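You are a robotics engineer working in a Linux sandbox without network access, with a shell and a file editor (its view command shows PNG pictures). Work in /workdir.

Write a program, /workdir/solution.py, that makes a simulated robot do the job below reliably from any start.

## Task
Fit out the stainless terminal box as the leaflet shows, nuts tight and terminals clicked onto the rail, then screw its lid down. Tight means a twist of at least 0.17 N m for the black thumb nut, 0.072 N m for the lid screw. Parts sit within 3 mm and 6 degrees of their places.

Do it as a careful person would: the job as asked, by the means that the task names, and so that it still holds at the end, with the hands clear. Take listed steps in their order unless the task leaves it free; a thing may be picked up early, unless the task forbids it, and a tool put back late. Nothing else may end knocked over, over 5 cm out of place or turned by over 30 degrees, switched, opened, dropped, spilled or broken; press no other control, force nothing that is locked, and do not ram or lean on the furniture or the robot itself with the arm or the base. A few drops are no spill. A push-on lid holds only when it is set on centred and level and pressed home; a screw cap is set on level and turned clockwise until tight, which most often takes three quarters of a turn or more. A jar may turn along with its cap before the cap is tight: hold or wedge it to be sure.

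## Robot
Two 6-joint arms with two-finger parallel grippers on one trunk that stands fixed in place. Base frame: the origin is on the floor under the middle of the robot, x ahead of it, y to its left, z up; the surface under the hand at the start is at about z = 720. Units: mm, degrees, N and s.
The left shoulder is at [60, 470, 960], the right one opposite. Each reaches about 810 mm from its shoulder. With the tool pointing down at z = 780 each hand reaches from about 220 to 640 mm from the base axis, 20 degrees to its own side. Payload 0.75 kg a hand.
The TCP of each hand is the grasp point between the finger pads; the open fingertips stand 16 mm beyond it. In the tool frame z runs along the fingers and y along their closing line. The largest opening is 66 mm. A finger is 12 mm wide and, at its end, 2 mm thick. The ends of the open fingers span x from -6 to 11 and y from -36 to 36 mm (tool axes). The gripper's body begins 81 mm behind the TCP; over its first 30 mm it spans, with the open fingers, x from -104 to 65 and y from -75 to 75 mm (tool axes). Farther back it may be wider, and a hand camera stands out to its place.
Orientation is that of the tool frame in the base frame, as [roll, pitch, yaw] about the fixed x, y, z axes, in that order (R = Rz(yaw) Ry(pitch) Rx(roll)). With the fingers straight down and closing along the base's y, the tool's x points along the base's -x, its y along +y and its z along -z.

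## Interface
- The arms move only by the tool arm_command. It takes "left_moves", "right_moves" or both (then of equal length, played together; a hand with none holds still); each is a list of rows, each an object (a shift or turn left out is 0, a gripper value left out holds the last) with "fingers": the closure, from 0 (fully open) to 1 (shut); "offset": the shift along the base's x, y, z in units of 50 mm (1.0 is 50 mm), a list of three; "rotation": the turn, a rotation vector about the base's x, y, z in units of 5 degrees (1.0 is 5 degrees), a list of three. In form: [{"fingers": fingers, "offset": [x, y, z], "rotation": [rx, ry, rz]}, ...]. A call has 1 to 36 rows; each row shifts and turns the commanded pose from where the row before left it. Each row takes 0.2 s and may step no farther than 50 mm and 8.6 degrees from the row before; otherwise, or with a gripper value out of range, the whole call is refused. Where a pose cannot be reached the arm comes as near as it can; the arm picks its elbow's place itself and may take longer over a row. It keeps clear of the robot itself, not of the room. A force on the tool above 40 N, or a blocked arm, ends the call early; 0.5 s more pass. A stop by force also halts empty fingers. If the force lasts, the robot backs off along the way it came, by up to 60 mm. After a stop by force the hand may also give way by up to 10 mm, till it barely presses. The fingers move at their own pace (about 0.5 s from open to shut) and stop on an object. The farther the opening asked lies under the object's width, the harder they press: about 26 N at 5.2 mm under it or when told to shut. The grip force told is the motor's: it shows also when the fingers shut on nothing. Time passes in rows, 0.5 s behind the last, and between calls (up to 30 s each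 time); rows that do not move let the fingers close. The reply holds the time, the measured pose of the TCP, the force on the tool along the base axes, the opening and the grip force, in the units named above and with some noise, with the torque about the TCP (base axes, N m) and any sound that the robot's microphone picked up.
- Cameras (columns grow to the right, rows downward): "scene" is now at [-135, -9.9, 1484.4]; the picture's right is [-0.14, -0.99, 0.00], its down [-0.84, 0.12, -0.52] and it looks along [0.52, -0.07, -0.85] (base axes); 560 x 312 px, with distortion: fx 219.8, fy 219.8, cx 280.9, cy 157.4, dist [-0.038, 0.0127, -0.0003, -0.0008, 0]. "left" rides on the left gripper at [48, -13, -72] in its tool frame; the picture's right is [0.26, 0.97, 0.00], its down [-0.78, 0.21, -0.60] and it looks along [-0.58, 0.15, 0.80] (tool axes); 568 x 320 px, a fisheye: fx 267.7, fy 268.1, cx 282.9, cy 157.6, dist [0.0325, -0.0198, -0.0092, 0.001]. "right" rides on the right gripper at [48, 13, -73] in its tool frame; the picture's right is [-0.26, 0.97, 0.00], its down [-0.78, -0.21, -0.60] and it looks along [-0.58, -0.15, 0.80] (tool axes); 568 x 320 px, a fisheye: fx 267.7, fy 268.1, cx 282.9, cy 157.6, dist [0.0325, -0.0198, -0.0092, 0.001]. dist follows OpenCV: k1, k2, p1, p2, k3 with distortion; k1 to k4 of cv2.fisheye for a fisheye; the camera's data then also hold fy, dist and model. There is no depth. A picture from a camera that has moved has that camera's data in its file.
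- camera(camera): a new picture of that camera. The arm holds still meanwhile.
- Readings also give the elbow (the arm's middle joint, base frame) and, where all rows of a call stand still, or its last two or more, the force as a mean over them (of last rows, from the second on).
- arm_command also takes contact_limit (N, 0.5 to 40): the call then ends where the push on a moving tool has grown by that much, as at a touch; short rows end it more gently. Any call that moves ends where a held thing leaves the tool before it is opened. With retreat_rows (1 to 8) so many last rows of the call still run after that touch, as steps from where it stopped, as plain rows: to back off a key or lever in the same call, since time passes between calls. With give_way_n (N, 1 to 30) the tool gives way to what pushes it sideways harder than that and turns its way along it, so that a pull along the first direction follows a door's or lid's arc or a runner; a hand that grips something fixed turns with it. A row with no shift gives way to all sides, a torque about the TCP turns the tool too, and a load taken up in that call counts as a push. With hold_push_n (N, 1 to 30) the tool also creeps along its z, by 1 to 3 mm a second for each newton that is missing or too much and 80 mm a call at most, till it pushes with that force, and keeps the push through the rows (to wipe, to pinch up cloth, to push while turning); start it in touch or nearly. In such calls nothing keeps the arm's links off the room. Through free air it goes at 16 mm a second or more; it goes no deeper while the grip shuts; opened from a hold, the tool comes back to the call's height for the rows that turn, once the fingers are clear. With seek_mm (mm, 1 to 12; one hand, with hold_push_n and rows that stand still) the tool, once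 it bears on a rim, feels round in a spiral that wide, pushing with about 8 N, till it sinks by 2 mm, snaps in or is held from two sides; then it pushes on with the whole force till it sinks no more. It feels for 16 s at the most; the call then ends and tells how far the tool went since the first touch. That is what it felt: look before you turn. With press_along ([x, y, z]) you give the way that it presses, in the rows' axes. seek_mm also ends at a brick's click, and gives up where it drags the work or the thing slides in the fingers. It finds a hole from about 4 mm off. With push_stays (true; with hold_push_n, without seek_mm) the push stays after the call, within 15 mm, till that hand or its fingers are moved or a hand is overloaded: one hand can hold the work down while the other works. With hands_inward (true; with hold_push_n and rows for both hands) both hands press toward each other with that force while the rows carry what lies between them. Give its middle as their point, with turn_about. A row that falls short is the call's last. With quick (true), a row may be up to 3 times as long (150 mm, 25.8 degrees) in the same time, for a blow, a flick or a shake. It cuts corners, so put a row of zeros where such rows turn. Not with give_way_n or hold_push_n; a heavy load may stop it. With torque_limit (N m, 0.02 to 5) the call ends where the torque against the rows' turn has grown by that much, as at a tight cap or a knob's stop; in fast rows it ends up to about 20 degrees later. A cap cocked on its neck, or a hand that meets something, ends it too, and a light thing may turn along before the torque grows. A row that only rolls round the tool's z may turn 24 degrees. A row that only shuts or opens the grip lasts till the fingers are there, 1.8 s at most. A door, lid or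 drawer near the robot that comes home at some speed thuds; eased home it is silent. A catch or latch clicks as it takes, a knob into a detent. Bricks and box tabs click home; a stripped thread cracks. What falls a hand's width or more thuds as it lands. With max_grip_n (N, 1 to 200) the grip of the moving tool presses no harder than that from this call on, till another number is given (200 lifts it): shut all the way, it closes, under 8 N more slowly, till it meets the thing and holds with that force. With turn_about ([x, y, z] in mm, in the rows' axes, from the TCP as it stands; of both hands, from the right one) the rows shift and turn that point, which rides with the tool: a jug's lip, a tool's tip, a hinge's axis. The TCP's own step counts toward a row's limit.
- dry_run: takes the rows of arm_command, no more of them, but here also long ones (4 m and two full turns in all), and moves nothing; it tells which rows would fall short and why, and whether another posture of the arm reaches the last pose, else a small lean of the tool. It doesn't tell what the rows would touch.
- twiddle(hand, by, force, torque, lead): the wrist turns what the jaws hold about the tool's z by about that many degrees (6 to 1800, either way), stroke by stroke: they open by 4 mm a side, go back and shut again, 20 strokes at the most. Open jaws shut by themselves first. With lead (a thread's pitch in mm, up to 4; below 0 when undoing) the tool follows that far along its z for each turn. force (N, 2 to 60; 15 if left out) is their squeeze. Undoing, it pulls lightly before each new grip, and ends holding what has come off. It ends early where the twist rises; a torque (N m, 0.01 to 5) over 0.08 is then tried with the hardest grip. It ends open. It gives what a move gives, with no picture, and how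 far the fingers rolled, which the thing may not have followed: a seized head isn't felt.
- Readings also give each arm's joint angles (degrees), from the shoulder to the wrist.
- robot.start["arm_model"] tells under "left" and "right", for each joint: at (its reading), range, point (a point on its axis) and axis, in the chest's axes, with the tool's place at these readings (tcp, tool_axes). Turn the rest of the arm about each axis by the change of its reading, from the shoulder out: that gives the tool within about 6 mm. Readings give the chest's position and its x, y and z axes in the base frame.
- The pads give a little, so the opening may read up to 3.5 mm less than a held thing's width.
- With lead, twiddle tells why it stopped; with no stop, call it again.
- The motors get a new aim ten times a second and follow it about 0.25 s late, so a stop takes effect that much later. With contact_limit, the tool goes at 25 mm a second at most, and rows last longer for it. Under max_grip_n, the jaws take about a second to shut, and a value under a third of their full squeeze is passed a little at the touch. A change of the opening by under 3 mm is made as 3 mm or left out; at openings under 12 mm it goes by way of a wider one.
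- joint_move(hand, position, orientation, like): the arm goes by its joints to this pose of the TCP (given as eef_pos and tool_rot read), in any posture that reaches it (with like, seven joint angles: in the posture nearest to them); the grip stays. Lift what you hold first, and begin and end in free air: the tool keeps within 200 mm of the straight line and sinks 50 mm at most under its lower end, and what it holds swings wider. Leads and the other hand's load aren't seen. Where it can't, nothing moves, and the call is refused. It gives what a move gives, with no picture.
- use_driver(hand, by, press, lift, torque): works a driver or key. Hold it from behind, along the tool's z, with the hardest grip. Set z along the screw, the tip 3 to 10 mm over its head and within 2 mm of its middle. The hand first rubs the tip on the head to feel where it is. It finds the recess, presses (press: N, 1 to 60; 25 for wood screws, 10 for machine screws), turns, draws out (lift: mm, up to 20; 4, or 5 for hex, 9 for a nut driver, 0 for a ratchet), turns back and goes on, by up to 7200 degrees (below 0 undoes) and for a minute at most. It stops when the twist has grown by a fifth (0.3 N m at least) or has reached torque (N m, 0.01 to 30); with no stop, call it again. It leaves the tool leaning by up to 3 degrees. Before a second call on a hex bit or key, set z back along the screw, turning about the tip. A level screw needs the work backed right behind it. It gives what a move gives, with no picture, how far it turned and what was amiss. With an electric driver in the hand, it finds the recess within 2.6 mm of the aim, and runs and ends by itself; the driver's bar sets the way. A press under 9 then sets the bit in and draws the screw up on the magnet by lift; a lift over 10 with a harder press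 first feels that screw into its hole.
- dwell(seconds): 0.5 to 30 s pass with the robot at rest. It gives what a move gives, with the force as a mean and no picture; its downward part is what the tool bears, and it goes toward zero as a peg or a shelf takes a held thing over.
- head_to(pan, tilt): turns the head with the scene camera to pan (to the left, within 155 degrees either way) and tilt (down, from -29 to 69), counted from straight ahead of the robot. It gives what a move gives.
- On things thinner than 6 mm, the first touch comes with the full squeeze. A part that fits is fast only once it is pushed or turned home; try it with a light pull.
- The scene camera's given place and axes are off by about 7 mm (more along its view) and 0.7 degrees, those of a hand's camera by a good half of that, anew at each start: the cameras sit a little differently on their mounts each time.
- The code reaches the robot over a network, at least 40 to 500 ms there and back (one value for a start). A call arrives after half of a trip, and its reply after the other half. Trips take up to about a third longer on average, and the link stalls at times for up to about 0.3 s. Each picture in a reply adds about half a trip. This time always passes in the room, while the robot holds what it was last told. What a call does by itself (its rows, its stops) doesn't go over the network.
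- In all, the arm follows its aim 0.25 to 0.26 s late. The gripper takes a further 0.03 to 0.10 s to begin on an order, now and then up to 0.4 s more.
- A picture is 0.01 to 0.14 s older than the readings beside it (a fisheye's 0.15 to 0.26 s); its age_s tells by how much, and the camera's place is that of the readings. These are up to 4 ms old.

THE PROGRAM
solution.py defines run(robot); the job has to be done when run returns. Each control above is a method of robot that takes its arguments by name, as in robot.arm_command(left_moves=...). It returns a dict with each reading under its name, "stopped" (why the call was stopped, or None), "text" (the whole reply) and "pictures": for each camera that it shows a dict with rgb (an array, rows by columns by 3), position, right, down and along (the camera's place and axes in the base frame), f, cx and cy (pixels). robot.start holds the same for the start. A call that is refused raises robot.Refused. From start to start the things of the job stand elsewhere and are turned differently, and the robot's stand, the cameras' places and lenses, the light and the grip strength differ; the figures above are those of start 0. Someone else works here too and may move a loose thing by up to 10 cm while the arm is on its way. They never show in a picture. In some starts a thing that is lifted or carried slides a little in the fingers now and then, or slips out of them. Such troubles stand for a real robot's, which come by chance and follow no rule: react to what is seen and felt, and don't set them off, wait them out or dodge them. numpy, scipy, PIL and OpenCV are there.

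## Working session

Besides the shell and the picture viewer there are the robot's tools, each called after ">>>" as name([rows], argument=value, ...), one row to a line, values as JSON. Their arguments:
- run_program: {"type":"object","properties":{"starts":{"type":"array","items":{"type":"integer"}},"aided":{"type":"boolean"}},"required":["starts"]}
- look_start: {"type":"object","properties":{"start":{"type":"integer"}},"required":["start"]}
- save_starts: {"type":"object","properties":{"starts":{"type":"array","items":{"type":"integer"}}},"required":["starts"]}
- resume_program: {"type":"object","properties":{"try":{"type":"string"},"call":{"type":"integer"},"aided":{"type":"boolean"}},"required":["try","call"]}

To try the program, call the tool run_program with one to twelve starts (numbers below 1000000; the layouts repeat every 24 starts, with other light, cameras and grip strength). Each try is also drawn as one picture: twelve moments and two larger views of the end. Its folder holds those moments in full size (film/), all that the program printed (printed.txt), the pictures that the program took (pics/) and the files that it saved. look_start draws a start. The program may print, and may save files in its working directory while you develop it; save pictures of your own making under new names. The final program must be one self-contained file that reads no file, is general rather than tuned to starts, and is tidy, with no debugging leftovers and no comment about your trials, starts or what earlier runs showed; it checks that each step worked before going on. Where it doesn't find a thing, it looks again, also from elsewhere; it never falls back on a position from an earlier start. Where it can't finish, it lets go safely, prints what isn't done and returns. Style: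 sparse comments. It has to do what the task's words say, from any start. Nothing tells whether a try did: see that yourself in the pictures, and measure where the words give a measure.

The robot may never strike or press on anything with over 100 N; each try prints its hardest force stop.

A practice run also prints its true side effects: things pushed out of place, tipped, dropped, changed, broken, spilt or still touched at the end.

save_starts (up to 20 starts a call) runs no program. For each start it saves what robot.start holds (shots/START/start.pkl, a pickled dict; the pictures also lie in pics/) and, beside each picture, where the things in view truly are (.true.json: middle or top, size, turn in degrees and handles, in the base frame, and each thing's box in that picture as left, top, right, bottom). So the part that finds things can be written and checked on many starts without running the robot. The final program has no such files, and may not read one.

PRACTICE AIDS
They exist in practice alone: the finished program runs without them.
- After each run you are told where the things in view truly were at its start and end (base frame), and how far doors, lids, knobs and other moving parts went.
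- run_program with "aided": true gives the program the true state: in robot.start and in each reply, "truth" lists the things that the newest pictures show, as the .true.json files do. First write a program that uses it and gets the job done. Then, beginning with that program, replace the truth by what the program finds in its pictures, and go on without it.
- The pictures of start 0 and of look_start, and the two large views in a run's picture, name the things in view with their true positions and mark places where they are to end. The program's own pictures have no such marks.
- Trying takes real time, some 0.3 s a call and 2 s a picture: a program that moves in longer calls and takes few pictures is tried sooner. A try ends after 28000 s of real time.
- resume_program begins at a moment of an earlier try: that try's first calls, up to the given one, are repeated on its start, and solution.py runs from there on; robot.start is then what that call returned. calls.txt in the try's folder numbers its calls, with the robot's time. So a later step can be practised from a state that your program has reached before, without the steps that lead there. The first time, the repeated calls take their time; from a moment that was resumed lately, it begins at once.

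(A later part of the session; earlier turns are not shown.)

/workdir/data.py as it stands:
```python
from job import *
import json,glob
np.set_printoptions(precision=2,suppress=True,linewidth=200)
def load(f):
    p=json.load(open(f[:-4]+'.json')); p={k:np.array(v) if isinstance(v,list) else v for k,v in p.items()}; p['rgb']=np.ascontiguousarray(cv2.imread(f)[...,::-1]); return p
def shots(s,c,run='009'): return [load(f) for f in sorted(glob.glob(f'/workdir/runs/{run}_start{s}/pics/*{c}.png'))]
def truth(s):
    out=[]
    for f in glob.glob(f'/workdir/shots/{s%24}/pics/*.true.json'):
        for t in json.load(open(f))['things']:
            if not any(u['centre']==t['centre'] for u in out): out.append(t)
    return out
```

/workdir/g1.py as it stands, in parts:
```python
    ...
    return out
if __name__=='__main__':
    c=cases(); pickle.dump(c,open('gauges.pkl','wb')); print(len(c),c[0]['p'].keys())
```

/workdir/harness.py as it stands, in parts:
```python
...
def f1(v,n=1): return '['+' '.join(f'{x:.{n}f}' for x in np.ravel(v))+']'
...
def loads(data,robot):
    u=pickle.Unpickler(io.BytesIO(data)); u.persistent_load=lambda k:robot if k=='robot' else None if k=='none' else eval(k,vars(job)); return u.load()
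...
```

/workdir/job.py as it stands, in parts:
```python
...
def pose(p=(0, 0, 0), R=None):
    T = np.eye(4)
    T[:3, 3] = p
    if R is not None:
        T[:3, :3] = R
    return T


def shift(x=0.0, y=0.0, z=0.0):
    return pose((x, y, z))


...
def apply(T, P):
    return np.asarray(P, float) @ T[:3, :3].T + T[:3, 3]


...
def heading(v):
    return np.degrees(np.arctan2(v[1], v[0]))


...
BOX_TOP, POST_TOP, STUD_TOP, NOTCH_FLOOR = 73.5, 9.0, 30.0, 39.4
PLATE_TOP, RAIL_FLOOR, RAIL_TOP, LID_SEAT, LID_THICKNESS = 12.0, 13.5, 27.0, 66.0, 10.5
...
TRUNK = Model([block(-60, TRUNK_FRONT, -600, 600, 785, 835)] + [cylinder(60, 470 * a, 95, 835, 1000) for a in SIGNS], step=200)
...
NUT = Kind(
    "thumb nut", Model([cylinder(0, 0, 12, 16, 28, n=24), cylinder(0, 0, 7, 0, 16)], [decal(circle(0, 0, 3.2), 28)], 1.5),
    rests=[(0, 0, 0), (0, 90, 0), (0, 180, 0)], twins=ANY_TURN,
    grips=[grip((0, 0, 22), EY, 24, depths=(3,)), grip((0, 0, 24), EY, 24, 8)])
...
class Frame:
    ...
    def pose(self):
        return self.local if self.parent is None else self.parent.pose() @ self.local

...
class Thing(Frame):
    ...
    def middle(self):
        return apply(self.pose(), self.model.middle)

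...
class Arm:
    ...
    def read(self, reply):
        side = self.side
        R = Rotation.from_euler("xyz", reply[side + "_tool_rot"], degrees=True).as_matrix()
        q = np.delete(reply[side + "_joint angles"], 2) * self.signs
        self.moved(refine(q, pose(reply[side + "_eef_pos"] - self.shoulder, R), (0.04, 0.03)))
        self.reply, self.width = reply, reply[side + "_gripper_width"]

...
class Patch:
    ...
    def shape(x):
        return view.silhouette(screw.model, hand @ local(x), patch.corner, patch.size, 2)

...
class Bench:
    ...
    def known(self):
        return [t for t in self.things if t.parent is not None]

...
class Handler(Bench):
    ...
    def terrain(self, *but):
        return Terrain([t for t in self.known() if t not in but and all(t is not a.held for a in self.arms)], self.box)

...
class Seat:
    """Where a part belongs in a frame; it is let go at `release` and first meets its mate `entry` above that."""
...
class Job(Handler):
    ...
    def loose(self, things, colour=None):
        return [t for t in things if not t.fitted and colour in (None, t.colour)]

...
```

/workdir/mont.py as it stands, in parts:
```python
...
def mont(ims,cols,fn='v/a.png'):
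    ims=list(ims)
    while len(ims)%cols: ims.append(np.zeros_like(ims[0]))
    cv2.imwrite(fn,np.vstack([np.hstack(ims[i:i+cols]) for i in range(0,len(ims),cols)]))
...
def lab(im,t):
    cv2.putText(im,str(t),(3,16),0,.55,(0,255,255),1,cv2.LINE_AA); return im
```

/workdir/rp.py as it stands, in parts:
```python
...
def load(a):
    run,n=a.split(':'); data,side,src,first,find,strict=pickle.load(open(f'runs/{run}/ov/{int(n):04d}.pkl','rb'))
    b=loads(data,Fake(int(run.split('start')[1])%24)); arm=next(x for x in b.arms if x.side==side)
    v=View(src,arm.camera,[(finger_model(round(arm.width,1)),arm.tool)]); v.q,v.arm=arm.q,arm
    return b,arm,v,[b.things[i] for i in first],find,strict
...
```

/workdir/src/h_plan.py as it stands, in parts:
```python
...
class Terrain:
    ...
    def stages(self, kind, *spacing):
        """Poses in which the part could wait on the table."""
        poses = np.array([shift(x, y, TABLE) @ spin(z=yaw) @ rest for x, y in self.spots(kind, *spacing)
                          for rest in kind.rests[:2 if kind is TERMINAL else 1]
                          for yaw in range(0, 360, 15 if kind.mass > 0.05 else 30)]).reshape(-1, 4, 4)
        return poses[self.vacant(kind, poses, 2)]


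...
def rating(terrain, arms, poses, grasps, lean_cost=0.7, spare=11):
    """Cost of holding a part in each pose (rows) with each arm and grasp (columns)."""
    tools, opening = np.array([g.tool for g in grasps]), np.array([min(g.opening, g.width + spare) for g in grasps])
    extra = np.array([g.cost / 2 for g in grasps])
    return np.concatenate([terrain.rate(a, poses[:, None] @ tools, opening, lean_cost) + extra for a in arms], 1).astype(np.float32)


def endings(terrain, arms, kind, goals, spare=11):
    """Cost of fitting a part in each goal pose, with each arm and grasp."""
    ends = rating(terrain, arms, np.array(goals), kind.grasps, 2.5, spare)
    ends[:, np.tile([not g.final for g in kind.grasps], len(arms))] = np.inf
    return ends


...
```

```bash
cd /workdir && for s in 64 70; do echo "== $s"; grep -E "STEP|TROUBLE|TEXT|PICK|SET |DRAG|SWE|ROOM|SLID" runs/021_start$s/log.txt | cut -c1-170 | uniq -f2 | head -42; done; for s in 50 67; do grep -B3 -A6 "left the tool" runs/021_start$s/log.txt | grep -v TRUE | cut -c1-200 | head -24; done
```

```text
== 64
42 166 STEP free_screws
42 166 STEP fit_plate
42 166  PICK mounting plate [323 439 730] left cost 0.3 lean 5 w 12 final True square True
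61 203 STEP fit_rail
61 203  PICK rail [194 142 737] left cost 14.3 lean -30 w 3 final False square True
69 220  SET [300 382 720] lean -30
82 245  PICK rail [286 346 737] left cost 1.2 lean 0 w 35 final True square True
113 303 STEP tighten_nut (-78, 0)
113 303 STEP start_nut (-78, 0)
113 303  PICK thumb nut [414 276 734] left cost 0.0 lean -0 w 24 final True square True
116 317  PICK thumb nut [494 255 734] left cost 1.0 lean 0 w 24 final True square True
252 662   TEXT arm_command stopped in row 2 (left hand): the torque grew by the amount asked; the commanded pose is now the measured one stopped in row 2 (left hand): the
270 686 STEP tighten_nut (78, 0)
270 686 STEP start_nut (78, 0)
270 686  MAKE ROOM thumb nut False
270 686 TROUBLE in fetch : the thumb nut cannot be brought to its place
270 686 STEP tighten_nut (78, 0)
270 686 STEP start_nut (78, 0)
270 686  MAKE ROOM thumb nut False
270 686 TROUBLE in fetch : the thumb nut cannot be brought to its place
270 686 STEP tighten_nut (78, 0)
270 686 STEP start_nut (78, 0)
270 686  MAKE ROOM thumb nut False
270 686 TROUBLE in fetch : the thumb nut cannot be brought to its place
270 686 STEP tighten_nut (78, 0)
270 686 STEP start_nut (78, 0)
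270 686  MAKE ROOM thumb nut False
270 686 TROUBLE in fetch : the thumb nut cannot be brought to its place
270 686 STEP tighten_nut (78, 0)
270 686 STEP start_nut (78, 0)
270 686  MAKE ROOM thumb nut False
270 686 TROUBLE in fetch : the thumb nut cannot be brought to its place
270 686 STEP tighten_nut (78, 0)
270 686 STEP start_nut (78, 0)
270 686  MAKE ROOM thumb nut False
270 686 TROUBLE in fetch : the thumb nut cannot be brought to its place
270 686 STEP tighten_nut (78, 0)
270 686 STEP start_nut (78, 0)
270 686  MAKE ROOM thumb nut False
270 686 TROUBLE in fetch : the thumb nut cannot be brought to its place
270 686 STEP tighten_nut (78, 0)
270 686 STEP start_nut (78, 0)
== 70
46 160 STEP free_screws
46 160 STEP fit_plate
48 166  MAKE ROOM mounting plate False
48 166  DRAG mounting plate [246 376 730]
54 184  SLID [49 49 0] [3.1 1.6 -2.0 0.4 -0.7 0.2]
55 186  DRAGGED mounting plate to [296 425 730]
57 190  MAKE ROOM mounting plate False
57 190  DRAG mounting plate [256 387 730]
63 206  SLID [0 35 0] [0.7 1.5 1.2 -0.1 -0.3 0.0]
64 208  DRAGGED mounting plate to [256 421 730]
66 210  MAKE ROOM mounting plate False
66 210  DRAG mounting plate [256 393 730]
72 230  SLID [0 35 0] [1.8 1.1 0.5 -0.2 -0.7 -0.3]
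73 232  DRAGGED mounting plate to [256 427 730]
75 235  MAKE ROOM mounting plate False
75 235  DRAG mounting plate [256 397 730]
81 255  SLID [0 35 0] [0.8 0.3 0.3 0.2 -0.5 0.0]
82 257  DRAGGED mounting plate to [257 432 730]
84 260  MAKE ROOM mounting plate False
84 260  DRAG mounting plate [256 404 730]
90 276  SLID [18 30 0] [3.3 -0.9 -1.2 0.1 -0.2 -0.3]
91 278  DRAGGED mounting plate to [274 434 730]
93 281  MAKE ROOM mounting plate False
93 281  DRAG mounting plate [261 411 730]
99 301  SLID [34 9 0] [1.6 0.5 -1.9 0.0 -0.4 -0.1]
100 303  DRAGGED mounting plate to [295 419 730]
102 305  MAKE ROOM mounting plate False
102 305  DRAG mounting plate [273 413 730]
108 322  SLID [-9 -34 0] [1.1 5.2 1.5 0.5 0.3 0.5]
109 323  DRAGGED mounting plate to [264 379 730]
111 326  MAKE ROOM mounting plate False
111 326  DRAG mounting plate [266 393 730]
117 346  SLID [25 25 0] [2.3 -0.2 -1.2 0.1 -0.4 0.0]
118 347  DRAGGED mounting plate to [291 419 730]
120 350  MAKE ROOM mounting plate False
120 350  DRAG mounting plate [273 401 730]
126 370  SLID [25 25 0] [0.9 0.2 0.0 -0.1 0.1 -0.2]
127 372  DRAGGED mounting plate to [297 425 730]
129 374  MAKE ROOM mounting plate False
129 374  DRAG mounting plate [281 408 730]
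135 391  SLID [-25 25 0] [-3.9 0.6 -1.3 0.1 -0.1 0.1]
136 392  DRAGGED mounting plate to [256 432 730]
56 192    settle True [0.7 0.3 -0.5 0.5 -0.2 0.0]
57 193    jaws 0.0 -> 12.6 26.6N
58 194    line [-2.6 -3.7 -10.9 -0.7 0.4 0.2]
59 197   TEXT arm_command stopped in row 9 (right hand): the held thing left the tool; the commanded pose is now the measured one stopped in row 9 (right hand): the held thing left the tool; the comma
59 197 TROUBLE in go : stopped in row 9 (right hand): the held thing left the tool; the commanded pose is now the measured one
61 199    anchor True
62 200    jaws 0.0 -> 0.0 19.2N
63 202    jaws 66.0 -> 66.0 0.1N
63 202 STEP free_screws
63 202  SWEEP lid screw [190 -459 723]
64 229   go r [71 51 48 -27 60 -116] [0.2 0.5 0.3 0.2 0.1 0.3]
--
1303 2718    settle True [1.4 -1.2 1.4 0.7 0.1 0.3]
1306 2732    stroke lim 0.03 (True, False) tw -0.100 Mz 0.110 lag6 0.54 w 7.6 at 16/16 low 77.9 back 79.0
1309 2735    settle False [1.7 -1.4 3.7 0.5 1.4 0.2]
1311 2742   TEXT arm_command stopped in row 11 (left hand): the held thing left the tool; the commanded pose is now the measured one stopped in row 11 (left hand): the held thing left the tool; the co
1312 2743    jaws 15.0 -> 15.0 0.1N
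1313 2744    anchor True
1314 2748    stroke lim 0.03 (False, False) tw 0.016 Mz -0.040 lag6 44.00 w 0.0 at 11/16 low 78.8 back 79.1
1315 2748   look l 0.1s lid 0.74/21/65 
1315 2748    settle True [0.4 -1.3 0.2 -0.2 -0.5 -0.1]
1183 2422    jaws 0.0 -> 7.0 27.1N
1184 2422    line [-1.9 -3.5 -6.6 -0.9 0.5 -0.1]
1184 2422  SET [374 -201 724] lean -2
1185 2425   TEXT arm_command stopped in row 5 (right hand): the held thing left the tool; the commanded pose is now the measured one stopped in row 5 (right hand): the held thing left the tool; the co
1185 2425 TROUBLE in go : stopped in row 5 (right hand): the held thing left the tool; the commanded pose is now the measured one
1187 2427    anchor True
1188 2428    jaws 0.0 -> 0.0 21.4N
1189 2429    jaws 66.0 -> 66.0 0.1N
1189 2429 STEP start_screw (108, 63)
1190 2434   go r [40 33 103 -5 73 28] [-0.7 -1.0 -1.0 0.0 0.2 -0.1]
```

```bash
cd /workdir && grep -E "STEP|TROUBLE|PICK|SET |DRAG|SWE|ROOM" runs/021_start70/log.txt | grep -v "MAKE ROOM" | cut -c1-130 | uniq -f2 | sed -n '20,140p' | awk '/DRAG mounting/{printf "%s%s%s%s ", $2,$6,$7,""; next} /DRAGGED mounting/{next} {print}' | head -40; ls runs/021_start70/ runs/021_start64 | tr '\n' ' '; cat dev.py | sed -n 1,60p | cut -c1-200
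```

```text
374[281408 395[278411 415[273390 440[274393 464[277397 172 486 TROUBLE in fetch : no good grasp on the mounting plate
173 486 STEP fit_plate
490[282404 184 514  PICK mounting plate [277 406 730] left cost 2.1 lean 10 w 12 final True square True
520[277406 542[275404 565[280410 587[279406 614[278404 643[267387 669[280397 692[287409 717[278409 739[284415 763[281409 785[287414 293 808 TROUBLE in fetch : no good grasp on the mounting plate
294 809 STEP fit_plate
812[279417 837[286421 862[271418 889[266414 918[262417 946[258400 969[254413 992[249400 1016[255405 1039[268412 1063[267412 1089[264415 1111[261408 1135[252419 426 1156 TROUBLE in fetch : no good grasp on the mounting plate
427 1157 STEP fit_plate
1160[301434 1187[299432 1212[298433 1239[295429 1266[291430 1297[288426 1321[285427 501 1344  PICK mounting plate [304 434 730] left cost 11.7 lean 35 w 12 final False square True
510 1360  SET [275 371 720] lean 35
518 1379  PICK mounting plate [277 371 730] left cost 1.2 lean 10 w 12 final True square True
543 1420 STEP fit_rail
543 1420  DRAG rail [214 89 737]
543 1420 TROUBLE in drag : the rail is out of reach
543 1420 STEP fit_rail
543 1420  DRAG rail [214 89 737]
543 1420 TROUBLE in drag : the rail is out of reach
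543 1420 STEP fit_rail
543 1420  DRAG rail [214 89 737]
543 1420 TROUBLE in drag : the rail is out of reach
543 1420 STEP fit_rail
543 1420  DRAG rail [214 89 737]
543 1420 TROUBLE in drag : the rail is out of reach
543 1420 STEP fit_rail
543 1420  DRAG rail [214 89 737]
543 1420 TROUBLE in drag : the rail is out of reach
543 1420 STEP fit_rail
543 1420  DRAG rail [214 89 737]
543 1420 TROUBLE in drag : the rail is out of reach
543 1420 STEP fit_rail
543 1420  DRAG rail [214 89 737]
543 1420 TROUBLE in drag : the rail is out of reach
543 1420 STEP fit_rail
543 1420  DRAG rail [214 89 737]
543 1420 TROUBLE in drag : the rail is out of reach
runs/021_start64: calls.txt film film.png log.txt ov pics printed.txt rec.pkl solution.py state_113.pkl state_137.pkl state_268.pkl state_42.pkl state_61.pkl  runs/021_start70/: calls.txt film film.png log.txt ov pics printed.txt rec.pkl solution.py state_46.pkl state_543.pkl import pickle,time
from data import *
def draw(view,bench,z=2,flip=True):
    im=cv2.resize(view.rgb[...,::-1],None,fx=z,fy=z,interpolation=cv2.INTER_CUBIC)
    items=[(t.model,t,bench.screens(view,t)) for t in bench.known() if view.faces(t)]+[(m,f,[]) for m,f in view.screens[:1]]
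    for m,f,sc in items:
        P,D,o=edge_points(view,m,f.pose(),sc)
        for u,s in zip(view.project(apply(f.pose(),P)),o): cv2.circle(im,tuple(np.round(((u+.5)*z-.5)*16).astype(int)),8,(0,0,255) if s else (0,255,255),-1,cv2.LINE_AA,4)
    return np.ascontiguousarray(im[::-1,::-1]) if view.fisheye and flip else im
class Fake:
    def __init__(s,n): s.start=pickle.load(open(f'/workdir/shots/{n}/start.pkl','rb'))
    def camera(s,camera): return {'pictures':{camera:s.next}}
def feed(b,arm,p):
    b.robot.next=p; arm.moved(backward(shift(*-arm.shoulder)@camera_pose(p)@inv(arm.nominal_mount)))
NAME={'mounting plate':'mounting plate','terminal rail':'rail','cable entry':'cable entry','stainless lid':'lid','black thumb nut':'thumb nut','fuse terminal':'red terminal','end stop':'white terminal
def compare(b,tr):
    out=[]
    for t in tr:
        n=NAME.get(t['name'],t['name']); c=[u for u in b.known() if str(u)==n]
        if not c: out.append(f'MISS {n}{t["centre"]}'); continue
        u=min(c,key=lambda u:np.linalg.norm(u.middle()-t['centre'])); d=np.linalg.norm((u.middle()-t['centre']))
        if d>5: out.append(f'{n}{t["centre"]} off {d:.0f}')
    return out
import job
FITS=[]
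_obs=job.Fit.__init__
def _fit(s,view,T,points,*a,**k):
    _obs(s,view,T,points,*a,**k); FITS.append((s.quality,s.oddness,len(points[0]),s.d))
job.Fit.__init__=_fit
_track=job.track
TRACKS=[]
def _tr(view,frame,model,*a,**k):
    FITS.clear(); r=_track(view,frame,model,*a,**k)
    if FITS:
        f=max(FITS,key=lambda f:f[0]-.004*f[1]); TRACKS.append(f"{str(frame)[:5] if hasattr(frame,'kind') else 'fing'}{'' if r else '!'} {f[0]:.2f}/{f[1]:.0f}/{f[2]}")
    FITS.clear(); return r
job.track=_tr
def tracks():
    s=' '.join(TRACKS); TRACKS.clear(); return s
```

```bash
cd /workdir && cat > a3.py <<'E'
from harness import *
import glob,re
fs=sorted(glob.glob('runs/021_start64/state_*.pkl'),key=lambda f:int(re.findall(r'\d+',f)[-1])); print(fs)
b=loads(open(fs[-1],'rb').read(),None)
for t in b.known(): print(t,f1(t.middle(),0),t.fitted,f1(t.pose()[2,:3],2))
seat = Seat(b.box, shift(78,0, RAIL_FLOOR), STUD_TOP - RAIL_FLOOR - 6.5, 34, shift(z=6.5))
nut=b.loose(b.nuts)[0]; ter=b.terrain(nut)
e=endings(ter,b.arms,NUT,seat.pose()@np.array(NUT.twins),7); n=e.shape[1]//2
print(e[:,:n].min(),e[:,n:].min(),np.isfinite(e).sum())
s=rating(ter,b.arms,nut.pose()@np.array(NUT.twins),NUT.grasps); print(s[:,:n].min(),s[:,n:].min())
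for sp in ((9,65),(40,25)):
    st=ter.stages(NUT,*sp); h=rating(ter,b.arms,st,NUT.grasps)
    for p in np.unique(st[:,:2,3].round(),axis=0):
        k=(st[:,:2,3].round()==p).all(1); print(p,h[k,:n].min().round(1),h[k,n:].min().round(1),end=' | ')
    print()
E
python a3.py; sed -n 92,116p src/h_plan.py
```

```text
['runs/021_start64/state_42.pkl', 'runs/021_start64/state_61.pkl', 'runs/021_start64/state_113.pkl', 'runs/021_start64/state_137.pkl', 'runs/021_start64/state_268.pkl']
box [417 103 757] False [0.00 0.00 1.00]
leaflet [728 79 846] False [0.00 0.00 1.00]
driver stand [420 -283 834] False [-0.00 -0.00 1.00]
screw strip [498 -161 727] False [0.00 0.00 1.00]
mounting plate [417 103 739] True [-0.00 0.01 1.00]
lid [569 425 738] False [-0.00 0.00 1.00]
rail [417 103 749] True [-0.00 0.00 1.00]
green terminal [456 -185 726] False [-1.00 -0.00 0.00]
grey terminal [406 -82 726] False [-1.00 -0.00 0.00]
grey terminal [340 -339 726] False [-1.00 0.00 0.00]
grey terminal [370 -172 726] False [-1.00 -0.00 0.00]
blue terminal [262 139 726] False [-1.00 0.00 0.00]
blue terminal [676 -227 726] False [-1.00 0.00 -0.00]
red terminal [346 -437 726] False [-1.00 -0.00 0.00]
green terminal [214 -217 726] False [-1.00 -0.00 0.00]
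white terminal [286 -161 726] False [-1.00 0.00 -0.00]
cable entry [302 -97 737] False [0.00 -0.00 1.00]
cable entry [565 137 737] False [0.00 0.01 1.00]
thumb nut [467 -387 734] False [0.00 0.00 -1.00]
thumb nut [416 181 748] True [0.00 0.00 1.00]
lid screw [516 -341 723] False [-0.99 -0.00 0.11]
lid screw [231 -307 723] False [-0.99 -0.00 0.11]
lid screw [583 -166 723] False [-0.99 0.00 0.11]
lid screw [291 19 723] False [-0.99 -0.00 0.11]
0.44230357 2.005156e-06 516
0.0 inf
[ 233. -107.] 0.0 2.5 | [242.  62.] 0.0 0.0 | [252. -37.] 0.0 0.0 | [260. 272.] inf 0.1 | [ 303. -247.] 0.0 inf | [310. 322.] inf 0.1 | [380. 312.] inf 0.0 | [572.   4.] 5.0 6.5 | [582. -65.] 1.0 inf | 
[232. -97.] 0.1 1.8 | [232.   2.] 0.1 0.1 | [232.  32.] 0.1 0.1 | [240. 252.] inf 0.5 | [241. 212.] inf 0.1 | [242. -67.] 0.0 0.0 | [242.  62.] 0.0 0.0 | [252. -37.] 0.0 0.0 | [260. 272.] inf 0.1 | [260. 302.] inf 0.1 | [260. 352.] inf 0.1 | [261. 232.] inf 0.1 | [262.  -7.] 0.0 0.0 | [ 264. -387.] 0.2 inf | [270. 382.] inf 0.1 | [272.  72.] 0.1 0.0 | [280. 332.] inf 0.1 | [282. -37.] 0.0 0.0 | [290. 302.] inf 0.1 | [300. 352.] inf 0.1 | [300. 382.] inf 0.1 | [300. 412.] inf 0.1 | [302. -17.] 0.0 0.0 | [302.  72.] 0.1 0.0 | [ 303. -247.] 0.0 inf | [310. 322.] inf 0.1 | [330. 342.] inf 0.1 | [330. 372.] inf 0.1 | [330. 402.] inf 0.1 | [ 333. -247.] 0.1 inf | [340. 312.] inf 0.0 | [360. 342.] inf 0.0 | [360. 372.] inf 0.1 | [370. 312.] inf 0.0 | [552.  63.] inf 1.8 | [572. -25.] 1.5 inf | [572.   4.] 5.0 6.5 | [572.  44.] inf 5.0 | [582. -85.] 1.0 inf | [582. -55.] 1.1 inf | 
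        lean = np.degrees(np.arccos(np.minimum(-tools[k, 2, 2], 1))) / 30
        cost[k] = np.where(tight, 3.0 * ~roomy + strain(q) + lean_cost * lean ** 2 * np.where(tools[k, 2, 0] < 0, 1.6, 1), np.inf)
        return cost.reshape(shape)

    def spots(self, kind, count=9, apart=65):
        """Free places on the table, spread out, where a part may be set down."""
        room = ndimage.distance_transform_edt(self.maps[0, ::5, ::5] == 0) * 5
        least = np.sort(np.ptp(kind.model.corners, axis=0))[1] / 2 + 14
        P = bench_top(self.box, 10, 50)[:, :2].astype(int)
        P = P[(P[:, 0] > 230) & (P[:, 0] < 620)]
        room = room[tuple(((P - self.CORNER) // 5).T)]
        worth = np.where(room > least, np.minimum(room - least, 50) - 0.12 * np.abs(P[:, 1]) - 0.1 * np.abs(P[:, 0] - 300), -np.inf)
        found = []
        while len(found) < count and np.isfinite(worth.max()):
            found.append(P[worth.argmax()])
            worth[np.linalg.norm(P - found[-1], axis=1) < apart] = -np.inf
        return found

    def vacant(self, kind, poses, level):
        """Which poses put a part on the bench and clear of all else."""
        P = np.r_[kind.model.corners, kind.model.P[::3]] @ np.swapaxes(poses[:, :3, :3], 1, 2) + poses[:, None, :3, 3]
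        return ((self.above(P * (1, 1, 0), level) == -TABLE) & on_bench(self.box, P, -15)).all(1)

    def stages(self, kind, *spacing):
        """Poses in which the part could wait on the table."""
```

```bash
cd /workdir && grep -n "def recognise" -A48 src/f_see.py | cut -c1-220; cat > top.py <<'E'
from harness import *
def top(b,name='v/a.png'):
    im=np.full((700,1400,3),255,np.uint8)
    def px(P): return np.c_[700-P[:,1],800-P[:,0]].round().astype(np.int32)
    for s in TRUNK.solids: cv2.polylines(im,[cv2.convexHull(px(s.points))],True,(120,120,120),1)
    for t in b.known():
        for s in t.model.solids: cv2.polylines(im,[cv2.convexHull(px(apply(t.pose(),s.points)))],True,(0,0,200) if t in b.parts else (0,0,0),1)
        cv2.putText(im,str(t)[:9],tuple(px(t.middle()[None])[0]),0,0.4,(200,0,0))
    cv2.imwrite(name,im)
if __name__=='__main__':
    b=loads(open(sys.argv[1],'rb').read(),None); top(b)
    for t in (b.plate,b.rail,b.lid): print(t,f1(t.pose()[:3,3],0),heading(t.pose()[:3,0]),t.votes)
E
python top.py runs/021_start70/state_46.pkl; python - <<'E'
import dev
for t in dev.truth(22):
    if any(k in t['name'] for k in ('plate','rail','nut','lid')): print(t['name'],t['centre'],t['yaw'],t.get('tilt'))
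E
```

```text
287:def recognise(view, kind, evidence, hidden, centre, area, level=TABLE):
288-    """Score and pose of the resting part that best explains the blob at a pixel."""
289-    model = kind.model
290-    span = model.radius * view.f[0] / view.distance(view.on_level(centre, level + model.middle[2])) * (1.15 if view.fisheye else 1.4)
291-    slide = int(3 + 0.35 * span)
292-    patch = Patch(view, evidence, hidden, centre, int(1.15 * span) + slide + 3)
293-    tried = []
294-    for n, rest in enumerate(kind.rests):
295-        z = level + apply(rest, model.middle)[2]
296-        place = view.on_level(centre, z)
297-        upright = abs(rest[2, 2]) > 0.99
298-        yaws = np.arange(0, 360 / len(kind.twins) if upright else 360, 12 if model.radius < 40 else 5)[:1 if upright and kind.twins is ANY_TURN else None]
299-        for yaw in yaws:
300-            T = shift(place[0], place[1], level) @ spin(z=yaw) @ rest
301-            if yaw == 0 and area < 0.3 * view.silhouette(model, T, patch.corner, patch.size).sum():
302-                break
303-            score, moved = patch.match(model, T, slide)
304-            tried.append((score - 0.04 * min(n, 1), shift(*view.on_level(centre + moved, z) - place) @ T))
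305-            if yaw == 60 and max(t[0] for t in tried[-6:]) < 0.35 and kind.model.radius < 40:
306-                break
307-    best = (0.0, None)
308-    for score, T in sorted(tried, key=lambda t: -t[0])[:4]:
309-        points = edge_points(view, model, T, view.screens)
310-        if score > 0.45 and len(points[0]) >= 12:
311-            fit = Fit(view, T, points, spread(4, 4, 0.3, 0.3, 0.3, 8))
312-            better = patch.match(model, fit.pose)[0]
313-            total = (0.6 * max(better, score - 0.03) + 0.4 * fit.quality) - 0.03 * (abs(abs(T[2, 2]) - abs(kind.rests[0][2, 2])) > 0.5)
314-            if fit.quality > 0.7 * kind.clarity:
315-                best = max(best, (total, fit.pose if better > score - 0.08 else T), key=lambda b: b[0])
316-    return best
317-
318-
319-def blobs(evidence, hidden, least):
320-    """Middle and area of each patch of evidence, the largest first."""
321-    mask = cv2.morphologyEx(((evidence > 0.5) & ~hidden).astype(np.uint8), cv2.MORPH_CLOSE, np.ones((3, 3), np.uint8))
322-    _, labels, stats, middles = cv2.connectedComponentsWithStats(mask)
323-    order = [i for i in np.argsort(-stats[:, 4]) if i and stats[i, 4] >= least]
324-    return [(middles[i], labels == i) for i in order[:25]]
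325-
326-
327-def held_screw(view, screw, random):
328-    """Pose in the tool of a held screw that is seen against the mat, and the area (mm2) round it that this leaves unexplained."""
329-    fingers, tool = view.screens[0]
330-    start, hand = screw.local @ shift(z=2), tool.pose()
331-    hidden = grow(view.silhouette(fingers, hand) > 0.2, 1)
332-    patch = Patch(view, view.evidence("steel"), hidden, view.project(apply(hand @ start, 0 * EZ)), 62)
333-    pixel = (view.distance(screw.middle()) / view.f[0]) ** 2
334-    usual = np.array([1.3, 0.3, 1.3, 3.5, 5, 0.5])
335-
mounting plate [0 0 0] 0.0 0.0
rail [207 74 720] 51.48916506018925 0.0
lid [459 340 720] 64.5029024707552 0.0
mounting plate [249.0, 375.0, 730.0] 102.0 0
terminal rail [246.0, 121.0, 737.0] -129.0 0
stainless lid [460.0, 337.0, 738.0] 64.0 0
black thumb nut [519.0, -30.0, 734.0] 179.0 0
black thumb nut [295.0, -24.0, 734.0] 73.0 0
```

View /workdir/v/a.png

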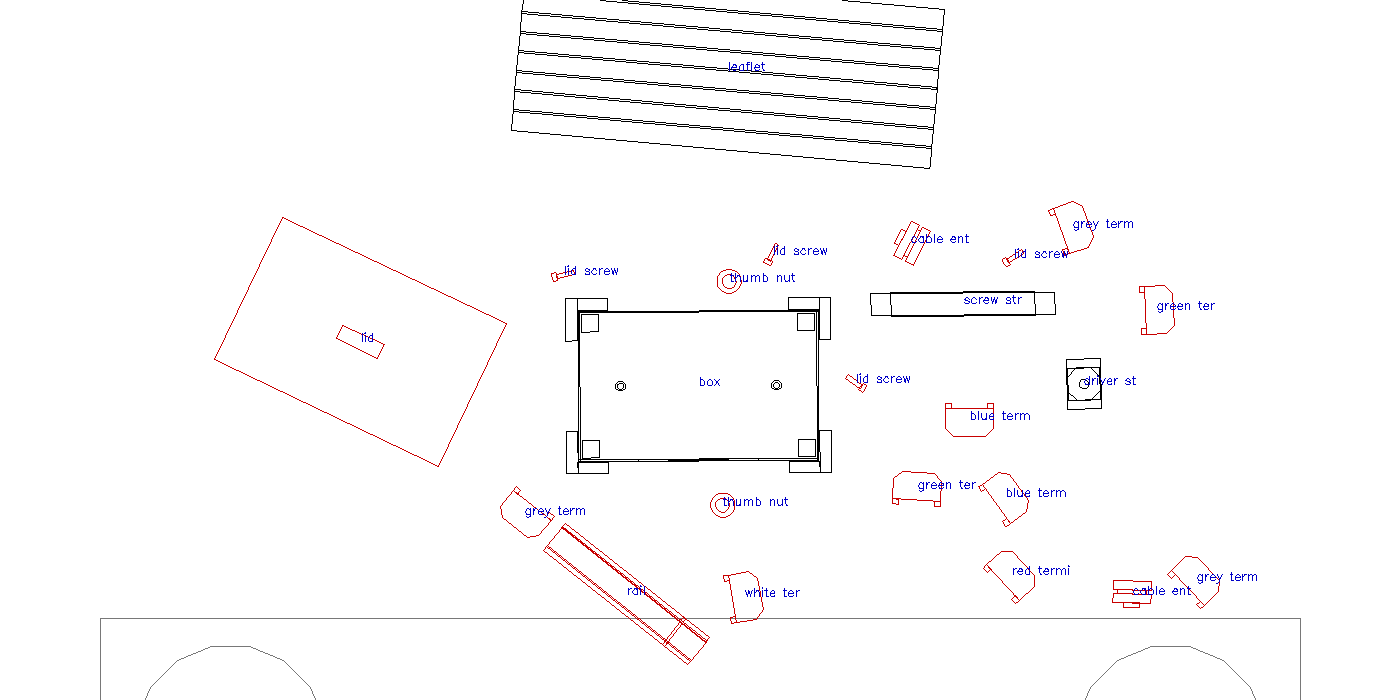

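```bash
cd /workdir && grep -H -E " DRAG |DRAGGED" runs/0{1,2}*_start*/log.txt | grep -v 021_start70 | sed 's/runs.//; s/.log.txt//' | uniq -f2 | cut -c1-100 | head -40; sed -n '/^46 160 STEP fit_plate/,/^64 208/p' runs/021_start70/log.txt | cut -c1-220; grep -n "look" runs/021_start70/log.txt | sed -n 1,22p | grep -E "rail|mount" | cut -c1-260
```

```text
018_start0:46 151  DRAG cable entry [614 14 737]
018_start0:54 175  DRAGGED cable entry to [642 121 737]
018_start10:37 137  DRAG white terminal [593 -20 726]
018_start10:45 164  DRAGGED white terminal to [610 -87 726]
018_start10:265 597  DRAG lid screw [704 219 723]
018_start14:33 117  DRAG mounting plate [269 429 730]
018_start14:42 141  DRAGGED mounting plate to [304 429 730]
018_start14:44 144  DRAG mounting plate [276 428 729]
018_start14:51 160  DRAGGED mounting plate to [310 419 729]
018_start14:53 163  DRAG mounting plate [292 423 730]
018_start14:60 180  DRAGGED mounting plate to [310 393 730]
018_start14:273 515  DRAG lid screw [601 -115 723]
018_start17:75 174  DRAG lid screw [532 72 723]
018_start22:50 172  DRAG mounting plate [258 375 730]
018_start22:58 199  DRAGGED mounting plate to [307 424 730]
018_start22:60 201  DRAG mounting plate [259 381 730]
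018_start22:67 218  DRAGGED mounting plate to [309 430 730]
018_start22:362 813  DRAG thumb nut [524 -34 734]
018_start22:371 842  DRAGGED thumb nut to [552 -140 734]
018_start7:51 178  DRAG blue terminal [595 -34 726]
018_start7:58 201  DRAGGED blue terminal to [613 -101 726]
021_start48:964 1984  DRAG cable entry [609 10 737]
021_start48:974 2013  DRAGGED cable entry to [638 116 737]
021_start48:996 2069  DRAG cable entry [609 10 737]
021_start48:1004 2090  DRAGGED cable entry to [637 116 737]
021_start48:1012 2106  DRAG cable entry [612 8 737]
021_start48:1020 2129  DRAGGED cable entry to [641 114 736]
021_start56:927 2264  DRAG grey terminal [810 -300 736]
021_start58:816 1659  DRAG white terminal [592 -20 726]
021_start58:825 1685  DRAGGED white terminal to [610 -87 726]
021_start67:645 1464  DRAG blue terminal [595 -98 726]
021_start67:654 1491  DRAGGED blue terminal to [595 -208 726]
46 160 STEP fit_plate
47 166   go l [-11 17 101 -28 89 -52] [0.1 2.0 -1.2 -0.2 -0.0 0.1]
48 166   look l 2.6s fing 0.97/0/168 lid 0.95/10/307 box 0.88/4/265 grey  0.69/1/75 mount 0.97/2/318 +mounting plate[246 376 730] 
48 166  PEER [252 362 725] True
48 166  MAKE ROOM mounting plate False
48 166  DRAG mounting plate [246 376 730]
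49 171    jaws 0.0 -> 0.0 18.2N
50 175   go l [-18 22 131 -21 59 51] [-1.1 0.3 -0.1 -0.2 0.3 0.0]
51 175   look l 0.6s mount 0.90/10/165 rail! 0.19/0/69 rail! 0.30/5/44 
52 178    line [-0.1 -0.2 -0.0 -0.3 0.1 -0.0]
52 178    settle True [-0.1 -0.2 -0.0 -0.3 0.1 -0.0]
54 184  SLID [49 49 0] [3.1 1.6 -2.0 0.4 -0.7 0.2]
55 186    line [0.4 -1.9 -0.6 0.3 -0.3 0.2]
55 186  DRAGGED mounting plate to [296 425 730]
56 190   go l [-22 3 124 25 64 87] [-0.9 -0.1 0.2 -0.3 -0.5 -0.2]
57 190   look l 3.1s fing 0.99/0/168 lid 0.97/15/377 grey  0.68/1/54 mount 0.98/3/349 +mounting plate[256 387 730] 
57 190  MAKE ROOM mounting plate False
57 190  DRAG mounting plate [256 387 730]
58 195    jaws 0.0 -> 0.0 18.2N
59 198   go l [-24 21 130 -8 58 71] [-2.3 -0.7 -0.4 0.3 0.2 0.1]
60 198   look l 0.3s mount 0.93/6/160 lid 0.97/0/30 
61 200    line [-0.1 0.9 -0.9 0.0 0.3 0.1]
61 200    settle True [-0.1 0.9 -0.9 0.0 0.3 0.1]
63 206  SLID [0 35 0] [0.7 1.5 1.2 -0.1 -0.3 0.0]
64 208    line [0.7 -0.6 1.8 0.0 -0.2 0.4]
30:38 136   look l 2.1s fing 0.99/0/168 lid 0.93/18/286 box 0.85/8/376 grey  0.62/3/116 rail 0.88/1/192 +rail[206 74 737] 
43:48 166   look l 2.6s fing 0.97/0/168 lid 0.95/10/307 box 0.88/4/265 grey  0.69/1/75 mount 0.97/2/318 +mounting plate[246 376 730] 
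49:51 175   look l 0.6s mount 0.90/10/165 rail! 0.19/0/69 rail! 0.30/5/44 
56:57 190   look l 3.1s fing 0.99/0/168 lid 0.97/15/377 grey  0.68/1/54 mount 0.98/3/349 +mounting plate[256 387 730] 
61:60 198   look l 0.3s mount 0.93/6/160 lid 0.97/0/30 
68:66 210   look l 2.8s fing 0.95/0/168 lid 0.99/11/280 grey  0.74/1/20 mount 0.97/1/367 +mounting plate[256 393 730] 
73:69 223   look l 0.2s mount 0.90/11/133 
80:75 235   look l 4.0s fing 0.98/0/168 lid 0.95/0/143 mount 0.96/0/377 +mounting plate[256 397 730] 
85:78 248   look l 0.2s mount 0.94/9/155 lid 1.00/1/25 
92:84 260   look l 3.2s fing 0.95/1/168 lid 0.98/5/372 grey ! 0.39/0/89 grey  0.58/1/95 mount 0.97/0/345 +mounting plate[256 404 730] 
97:87 269   look l 0.2s mount 0.97/6/157 lid 0.98/1/56 
104:93 281   look l 3.5s fing 0.99/1/168 lid 0.99/3/317 mount 0.97/1/307 +mounting plate[261 411 730] 
```

```bash
cd /workdir && python - <<'E'
import pickle,numpy as np
rec=pickle.load(open('runs/021_start70/rec.pkl','rb'))
for r in rec:
    if 50<=r[0]<=64: print(r[0],r[1],np.round(r[3]-r[4]-r[5],2),r[7],r[9],r[12])
E
cat mont.py | head -30; ls runs/021_start70/ov | head -60 | tr '\n' ' '
```

```text
50 left [-0.42  0.54  0.3   0.31 -0.25  0.09] [0.5, -0.2, 2.6] 0.0 17
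52 left [-0.44  0.56  0.4   0.09 -0.21 -0.13] [1.2, -0.2, 2.3] 0.0 4
53 left [ 0.45  0.59 -0.31  0.06  0.24  0.61] [-2.8, -0.6, 1.6] 0.0 22
54 left [ 0.    0.05 -0.01 -0.04  0.15  0.11] [1.7, 0.4, -1.2] 0.0 2
55 left [ 0.69 -0.59 -0.46  0.21  0.51  0.24] [-0.8, -0.4, -4.2] 0.0 6
56 left [-0.24 -0.09 -0.18  0.02  0.48  0.53] [4.9, -2.3, -1.0] 66.1 14
58 left [-0.15 -0.25 -0.09  0.03 -0.03  0.29] [1.1, -1.4, -1.2] 0.0 1
59 left [ 0.07  0.51  0.2  -0.05 -0.15  0.15] [1.2, 0.4, 1.6] 0.0 10
61 left [-0.53  0.24  0.5  -0.11 -0.24  0.14] [1.2, 0.3, 2.4] 0.0 4
62 left [ 0.19  0.04  0.31  0.18 -0.09  0.17] [1.9, -0.4, 0.4] 0.0 20
63 left [ 0.03  0.01 -0.01  0.06 -0.21 -0.01] [-1.2, 0.4, -1.3] 0.0 2
64 left [ 0.29 -0.23 -0.3   0.24 -0.14  0.03] [0.3, 0.1, -4.3] 0.0 6
import sys,pickle,cv2,numpy as np
def pics(log): return [(i,c,p) for i,(n,k,o) in enumerate(log) for c,p in o.get('pictures',{}).items()]
def mont(ims,cols,fn='v/a.png'):
    ims=list(ims)
    while len(ims)%cols: ims.append(np.zeros_like(ims[0]))
    cv2.imwrite(fn,np.vstack([np.hstack(ims[i:i+cols]) for i in range(0,len(ims),cols)]))
def bgr(p,flip=True):
    a=p['rgb'][...,::-1]
    return np.ascontiguousarray(a[::-1,::-1] if flip else a)
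def lab(im,t):
    cv2.putText(im,str(t),(3,16),0,.55,(0,255,255),1,cv2.LINE_AA); return im
0021.jpg 0023.jpg 0025.jpg 0028.jpg 0030.jpg 0033.jpg 0035.jpg 0038.jpg 0041.jpg 0043.jpg 0046.jpg 0048.jpg 0051.jpg 0057.jpg 0060.jpg 0066.jpg 0069.jpg 0075.jpg 0078.jpg 0084.jpg 0087.jpg 0093.jpg 0096.jpg 0102.jpg 0105.jpg 0111.jpg 0114.jpg 0120.jpg 0123.jpg 0129.jpg 0132.jpg 0138.jpg 0141.jpg 0147.jpg 0150.jpg 0156.jpg 0159.jpg 0165.jpg 0168.jpg 0175.jpg 0178.jpg 0184.jpg 0186.jpg 0189.jpg 0195.jpg 0195.pkl 0198.jpg 0204.jpg 0207.jpg 0213.jpg 0216.jpg 0222.jpg 0226.jpg 0232.jpg 0235.jpg 0241.jpg 0244.jpg 0250.jpg 0253.jpg 0259.jpg 
```

```bash
cd /workdir; for s in runs/021_start*; do echo $s $(grep "^calls" $s/printed.txt); done; grep -E "STEP|TROUBLE|STROKE|DONE" runs/021_start61/log.txt | cut -c1-90 | awk '!/STEP/' | sed 's/lags.*//' | tr '\n' ';' | cut -c1-3000
```

```text
runs/021_start48 calls 1758 pics 254 robot 3622s real 5741s cpu 394s
runs/021_start50 calls 1565 pics 216 robot 3448s real 5409s cpu 379s
runs/021_start53 calls 1814 pics 206 robot 3458s real 5751s cpu 339s
runs/021_start54 calls 1613 pics 232 robot 3515s real 5584s cpu 383s
runs/021_start56 calls 928 pics 193 robot 2279s real 3239s cpu 386s
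runs/021_start58 calls 1587 pics 249 robot 3304s real 5080s cpu 381s
runs/021_start61 calls 2139 pics 224 robot 4360s real 6301s cpu 362s
runs/021_start63 calls 948 pics 137 robot 1845s real 2838s cpu 252s
runs/021_start64 calls 271 pics 34 robot 720s real 1286s cpu 176s
runs/021_start67 calls 1577 pics 237 robot 3375s real 5220s cpu 417s
runs/021_start69 calls 1781 pics 254 robot 3506s real 5989s cpu 403s
runs/021_start70 calls 544 pics 123 robot 1439s real 1870s cpu 372s
52 206 DONE free_screws [728 -402 723] [508 -275 723] [504 -345 723] [436 -201 723];96 306 DONE fit_plate ;136 385 DONE fit_rail ;157 430 DONE start_nut (-78, 0) ;157 430  STROKE right cost 12.4 span 18 gcost 2.0 lean -40;454 1045 TROUBLE in tighten_nut : the fingers do not get hold of the thumb nut;456 1048  STROKE right cost 11.8 span 15 gcost 0.0 lean -40;745 1536 DONE tighten_nut (-78, 0) ;770 1582 DONE start_nut (78, 0) ;770 1582  STROKE right cost 2.0 span 96 gcost 0.0 lean 0;859 1848 DONE tighten_nut (78, 0) ;890 1899 DONE fit_terminal 0 ;943 2005 DONE fit_terminal 1 ;998 2113 DONE fit_terminal 2 ;1062 2239 DONE fit_terminal 3 ;1112 2332 DONE fit_terminal 4 ;1174 2466 DONE fit_terminal 5 ;1243 2599 DONE fit_terminal 6 ;1310 2728 DONE fit_terminal 7 ;1366 2842 DONE fit_terminal 8 ;1396 2900 DONE fit_entry -45 ;1426 2952 DONE fit_entry 45 ;1470 3041 DONE fit_lid ;1518 3140 DONE start_screw (-108, 63) ;1532 3174 TROUBLE in gauge : the lid screw lies badly in the fingers;1573 3250 DONE start_screw (108, -63) ;1658 3406 TROUBLE in start_screw : the lid screw does not go in;1707 3484 DONE start_screw (108, 63) ;1770 3598 DONE start_screw (-108, -63) ;1770 3598  STROKE left cost 5.9 span 36 gcost 0.0 lean -45;2123 4302 DONE tighten_screw (-108, 63) ;2125 4305  STROKE right cost 0.8 span 180 gcost 0.0 lean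 0;
```

```bash
cd /workdir && python - <<'E'
import cv2,numpy as np
from mont import *
ims=[lab(cv2.resize(cv2.imread(f'runs/021_start70/ov/{n:04d}.jpg'),None,fx=.7,fy=.7),n) for n in (38,41,48,51)]
mont(ims,2)
E
grep -n "look" runs/021_start70/log.txt | sed -n 1,14p | cut -c1-200
```

```text
16:21 68   look r 6.4s fing 0.96/0/169 drive 0.88/2/111 box 0.92/1/153 screw 0.98/6/125 green 0.89/0/103 green 0.99/0/88 blue  0.94/1/93 blue  0.94/0/112 cable 0.89/1/155 white 0.84/0/86 lid s 0.82/3/
18:23 79   look r 6.1s fing 0.91/0/169 box 0.77/7/596 screw 0.89/0/17 green 0.99/1/57 white 0.70/1/98 cable 0.89/1/43 lid s 0.65/1/24 thumb 0.99/0/75 lid s 0.79/0/34 +thumb nut[295 -22 734] +lid screw
20:25 92   look r 1.1s fing 1.00/0/169 drive! 0.54/9/63 green 0.93/2/99 lid s 0.88/1/19 grey  0.83/0/148 grey  0.90/0/110 +grey terminal[572 -371 726] +grey terminal[220 -495 726] 
22:28 100   look l 3.7s fing 0.98/1/169 box 0.64/13/153 lid 0.73/15/383 grey  0.71/3/80 +grey terminal[286 176 726] 
24:30 108   look l 1.4s fing 0.99/0/169 box 0.71/9/707 lid 0.94/3/19 lid s 0.67/4/36 thumb 0.92/1/79 lid s 0.66/1/41 +thumb nut[520 -28 734] +lid screw[526 138 723] 
26:33 119   look r 1.1s fing 1.00/0/169 screw 0.96/1/32 green 0.92/2/125 grey  0.87/1/123 cable 0.97/2/70 lid s 0.67/5/46 red t 0.95/0/67 +red terminal[225 -311 726] 
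28:35 125   look r 2.9s fing 1.00/0/169 drive 0.59/1/86 box 0.84/4/309 screw 0.99/1/125 red t 0.90/2/92 blue  0.92/0/124 green 0.94/1/118 blue  0.95/0/95 grey  0.87/1/120 white 0.74/0/111 lid s 0.85/3
30:38 136   look l 2.1s fing 0.99/0/168 lid 0.93/18/286 box 0.85/8/376 grey  0.62/3/116 rail 0.88/1/192 +rail[206 74 737] 
32:41 146   look r 0.6s fing 1.00/0/169 drive 0.61/3/73 box 0.85/9/613 screw 0.95/2/79 grey  0.91/4/96 cable 0.92/2/137 green 0.91/1/115 lid s 0.72/0/37 lid s 0.68/1/42 
34:43 151   look r 0.3s fing 1.00/0/169 grey  0.91/1/119 
36:46 160   look l 0.5s fing 0.99/0/168 lid 0.99/3/87 box 0.80/1/324 thumb 0.98/1/79 lid s 0.87/2/34 
43:48 166   look l 2.6s fing 0.97/0/168 lid 0.95/10/307 box 0.88/4/265 grey  0.69/1/75 mount 0.97/2/318 +mounting plate[246 376 730] 
49:51 175   look l 0.6s mount 0.90/10/165 rail! 0.19/0/69 rail! 0.30/5/44 
56:57 190   look l 3.1s fing 0.99/0/168 lid 0.97/15/377 grey  0.68/1/54 mount 0.98/3/349 +mounting plate[256 387 730] 
```

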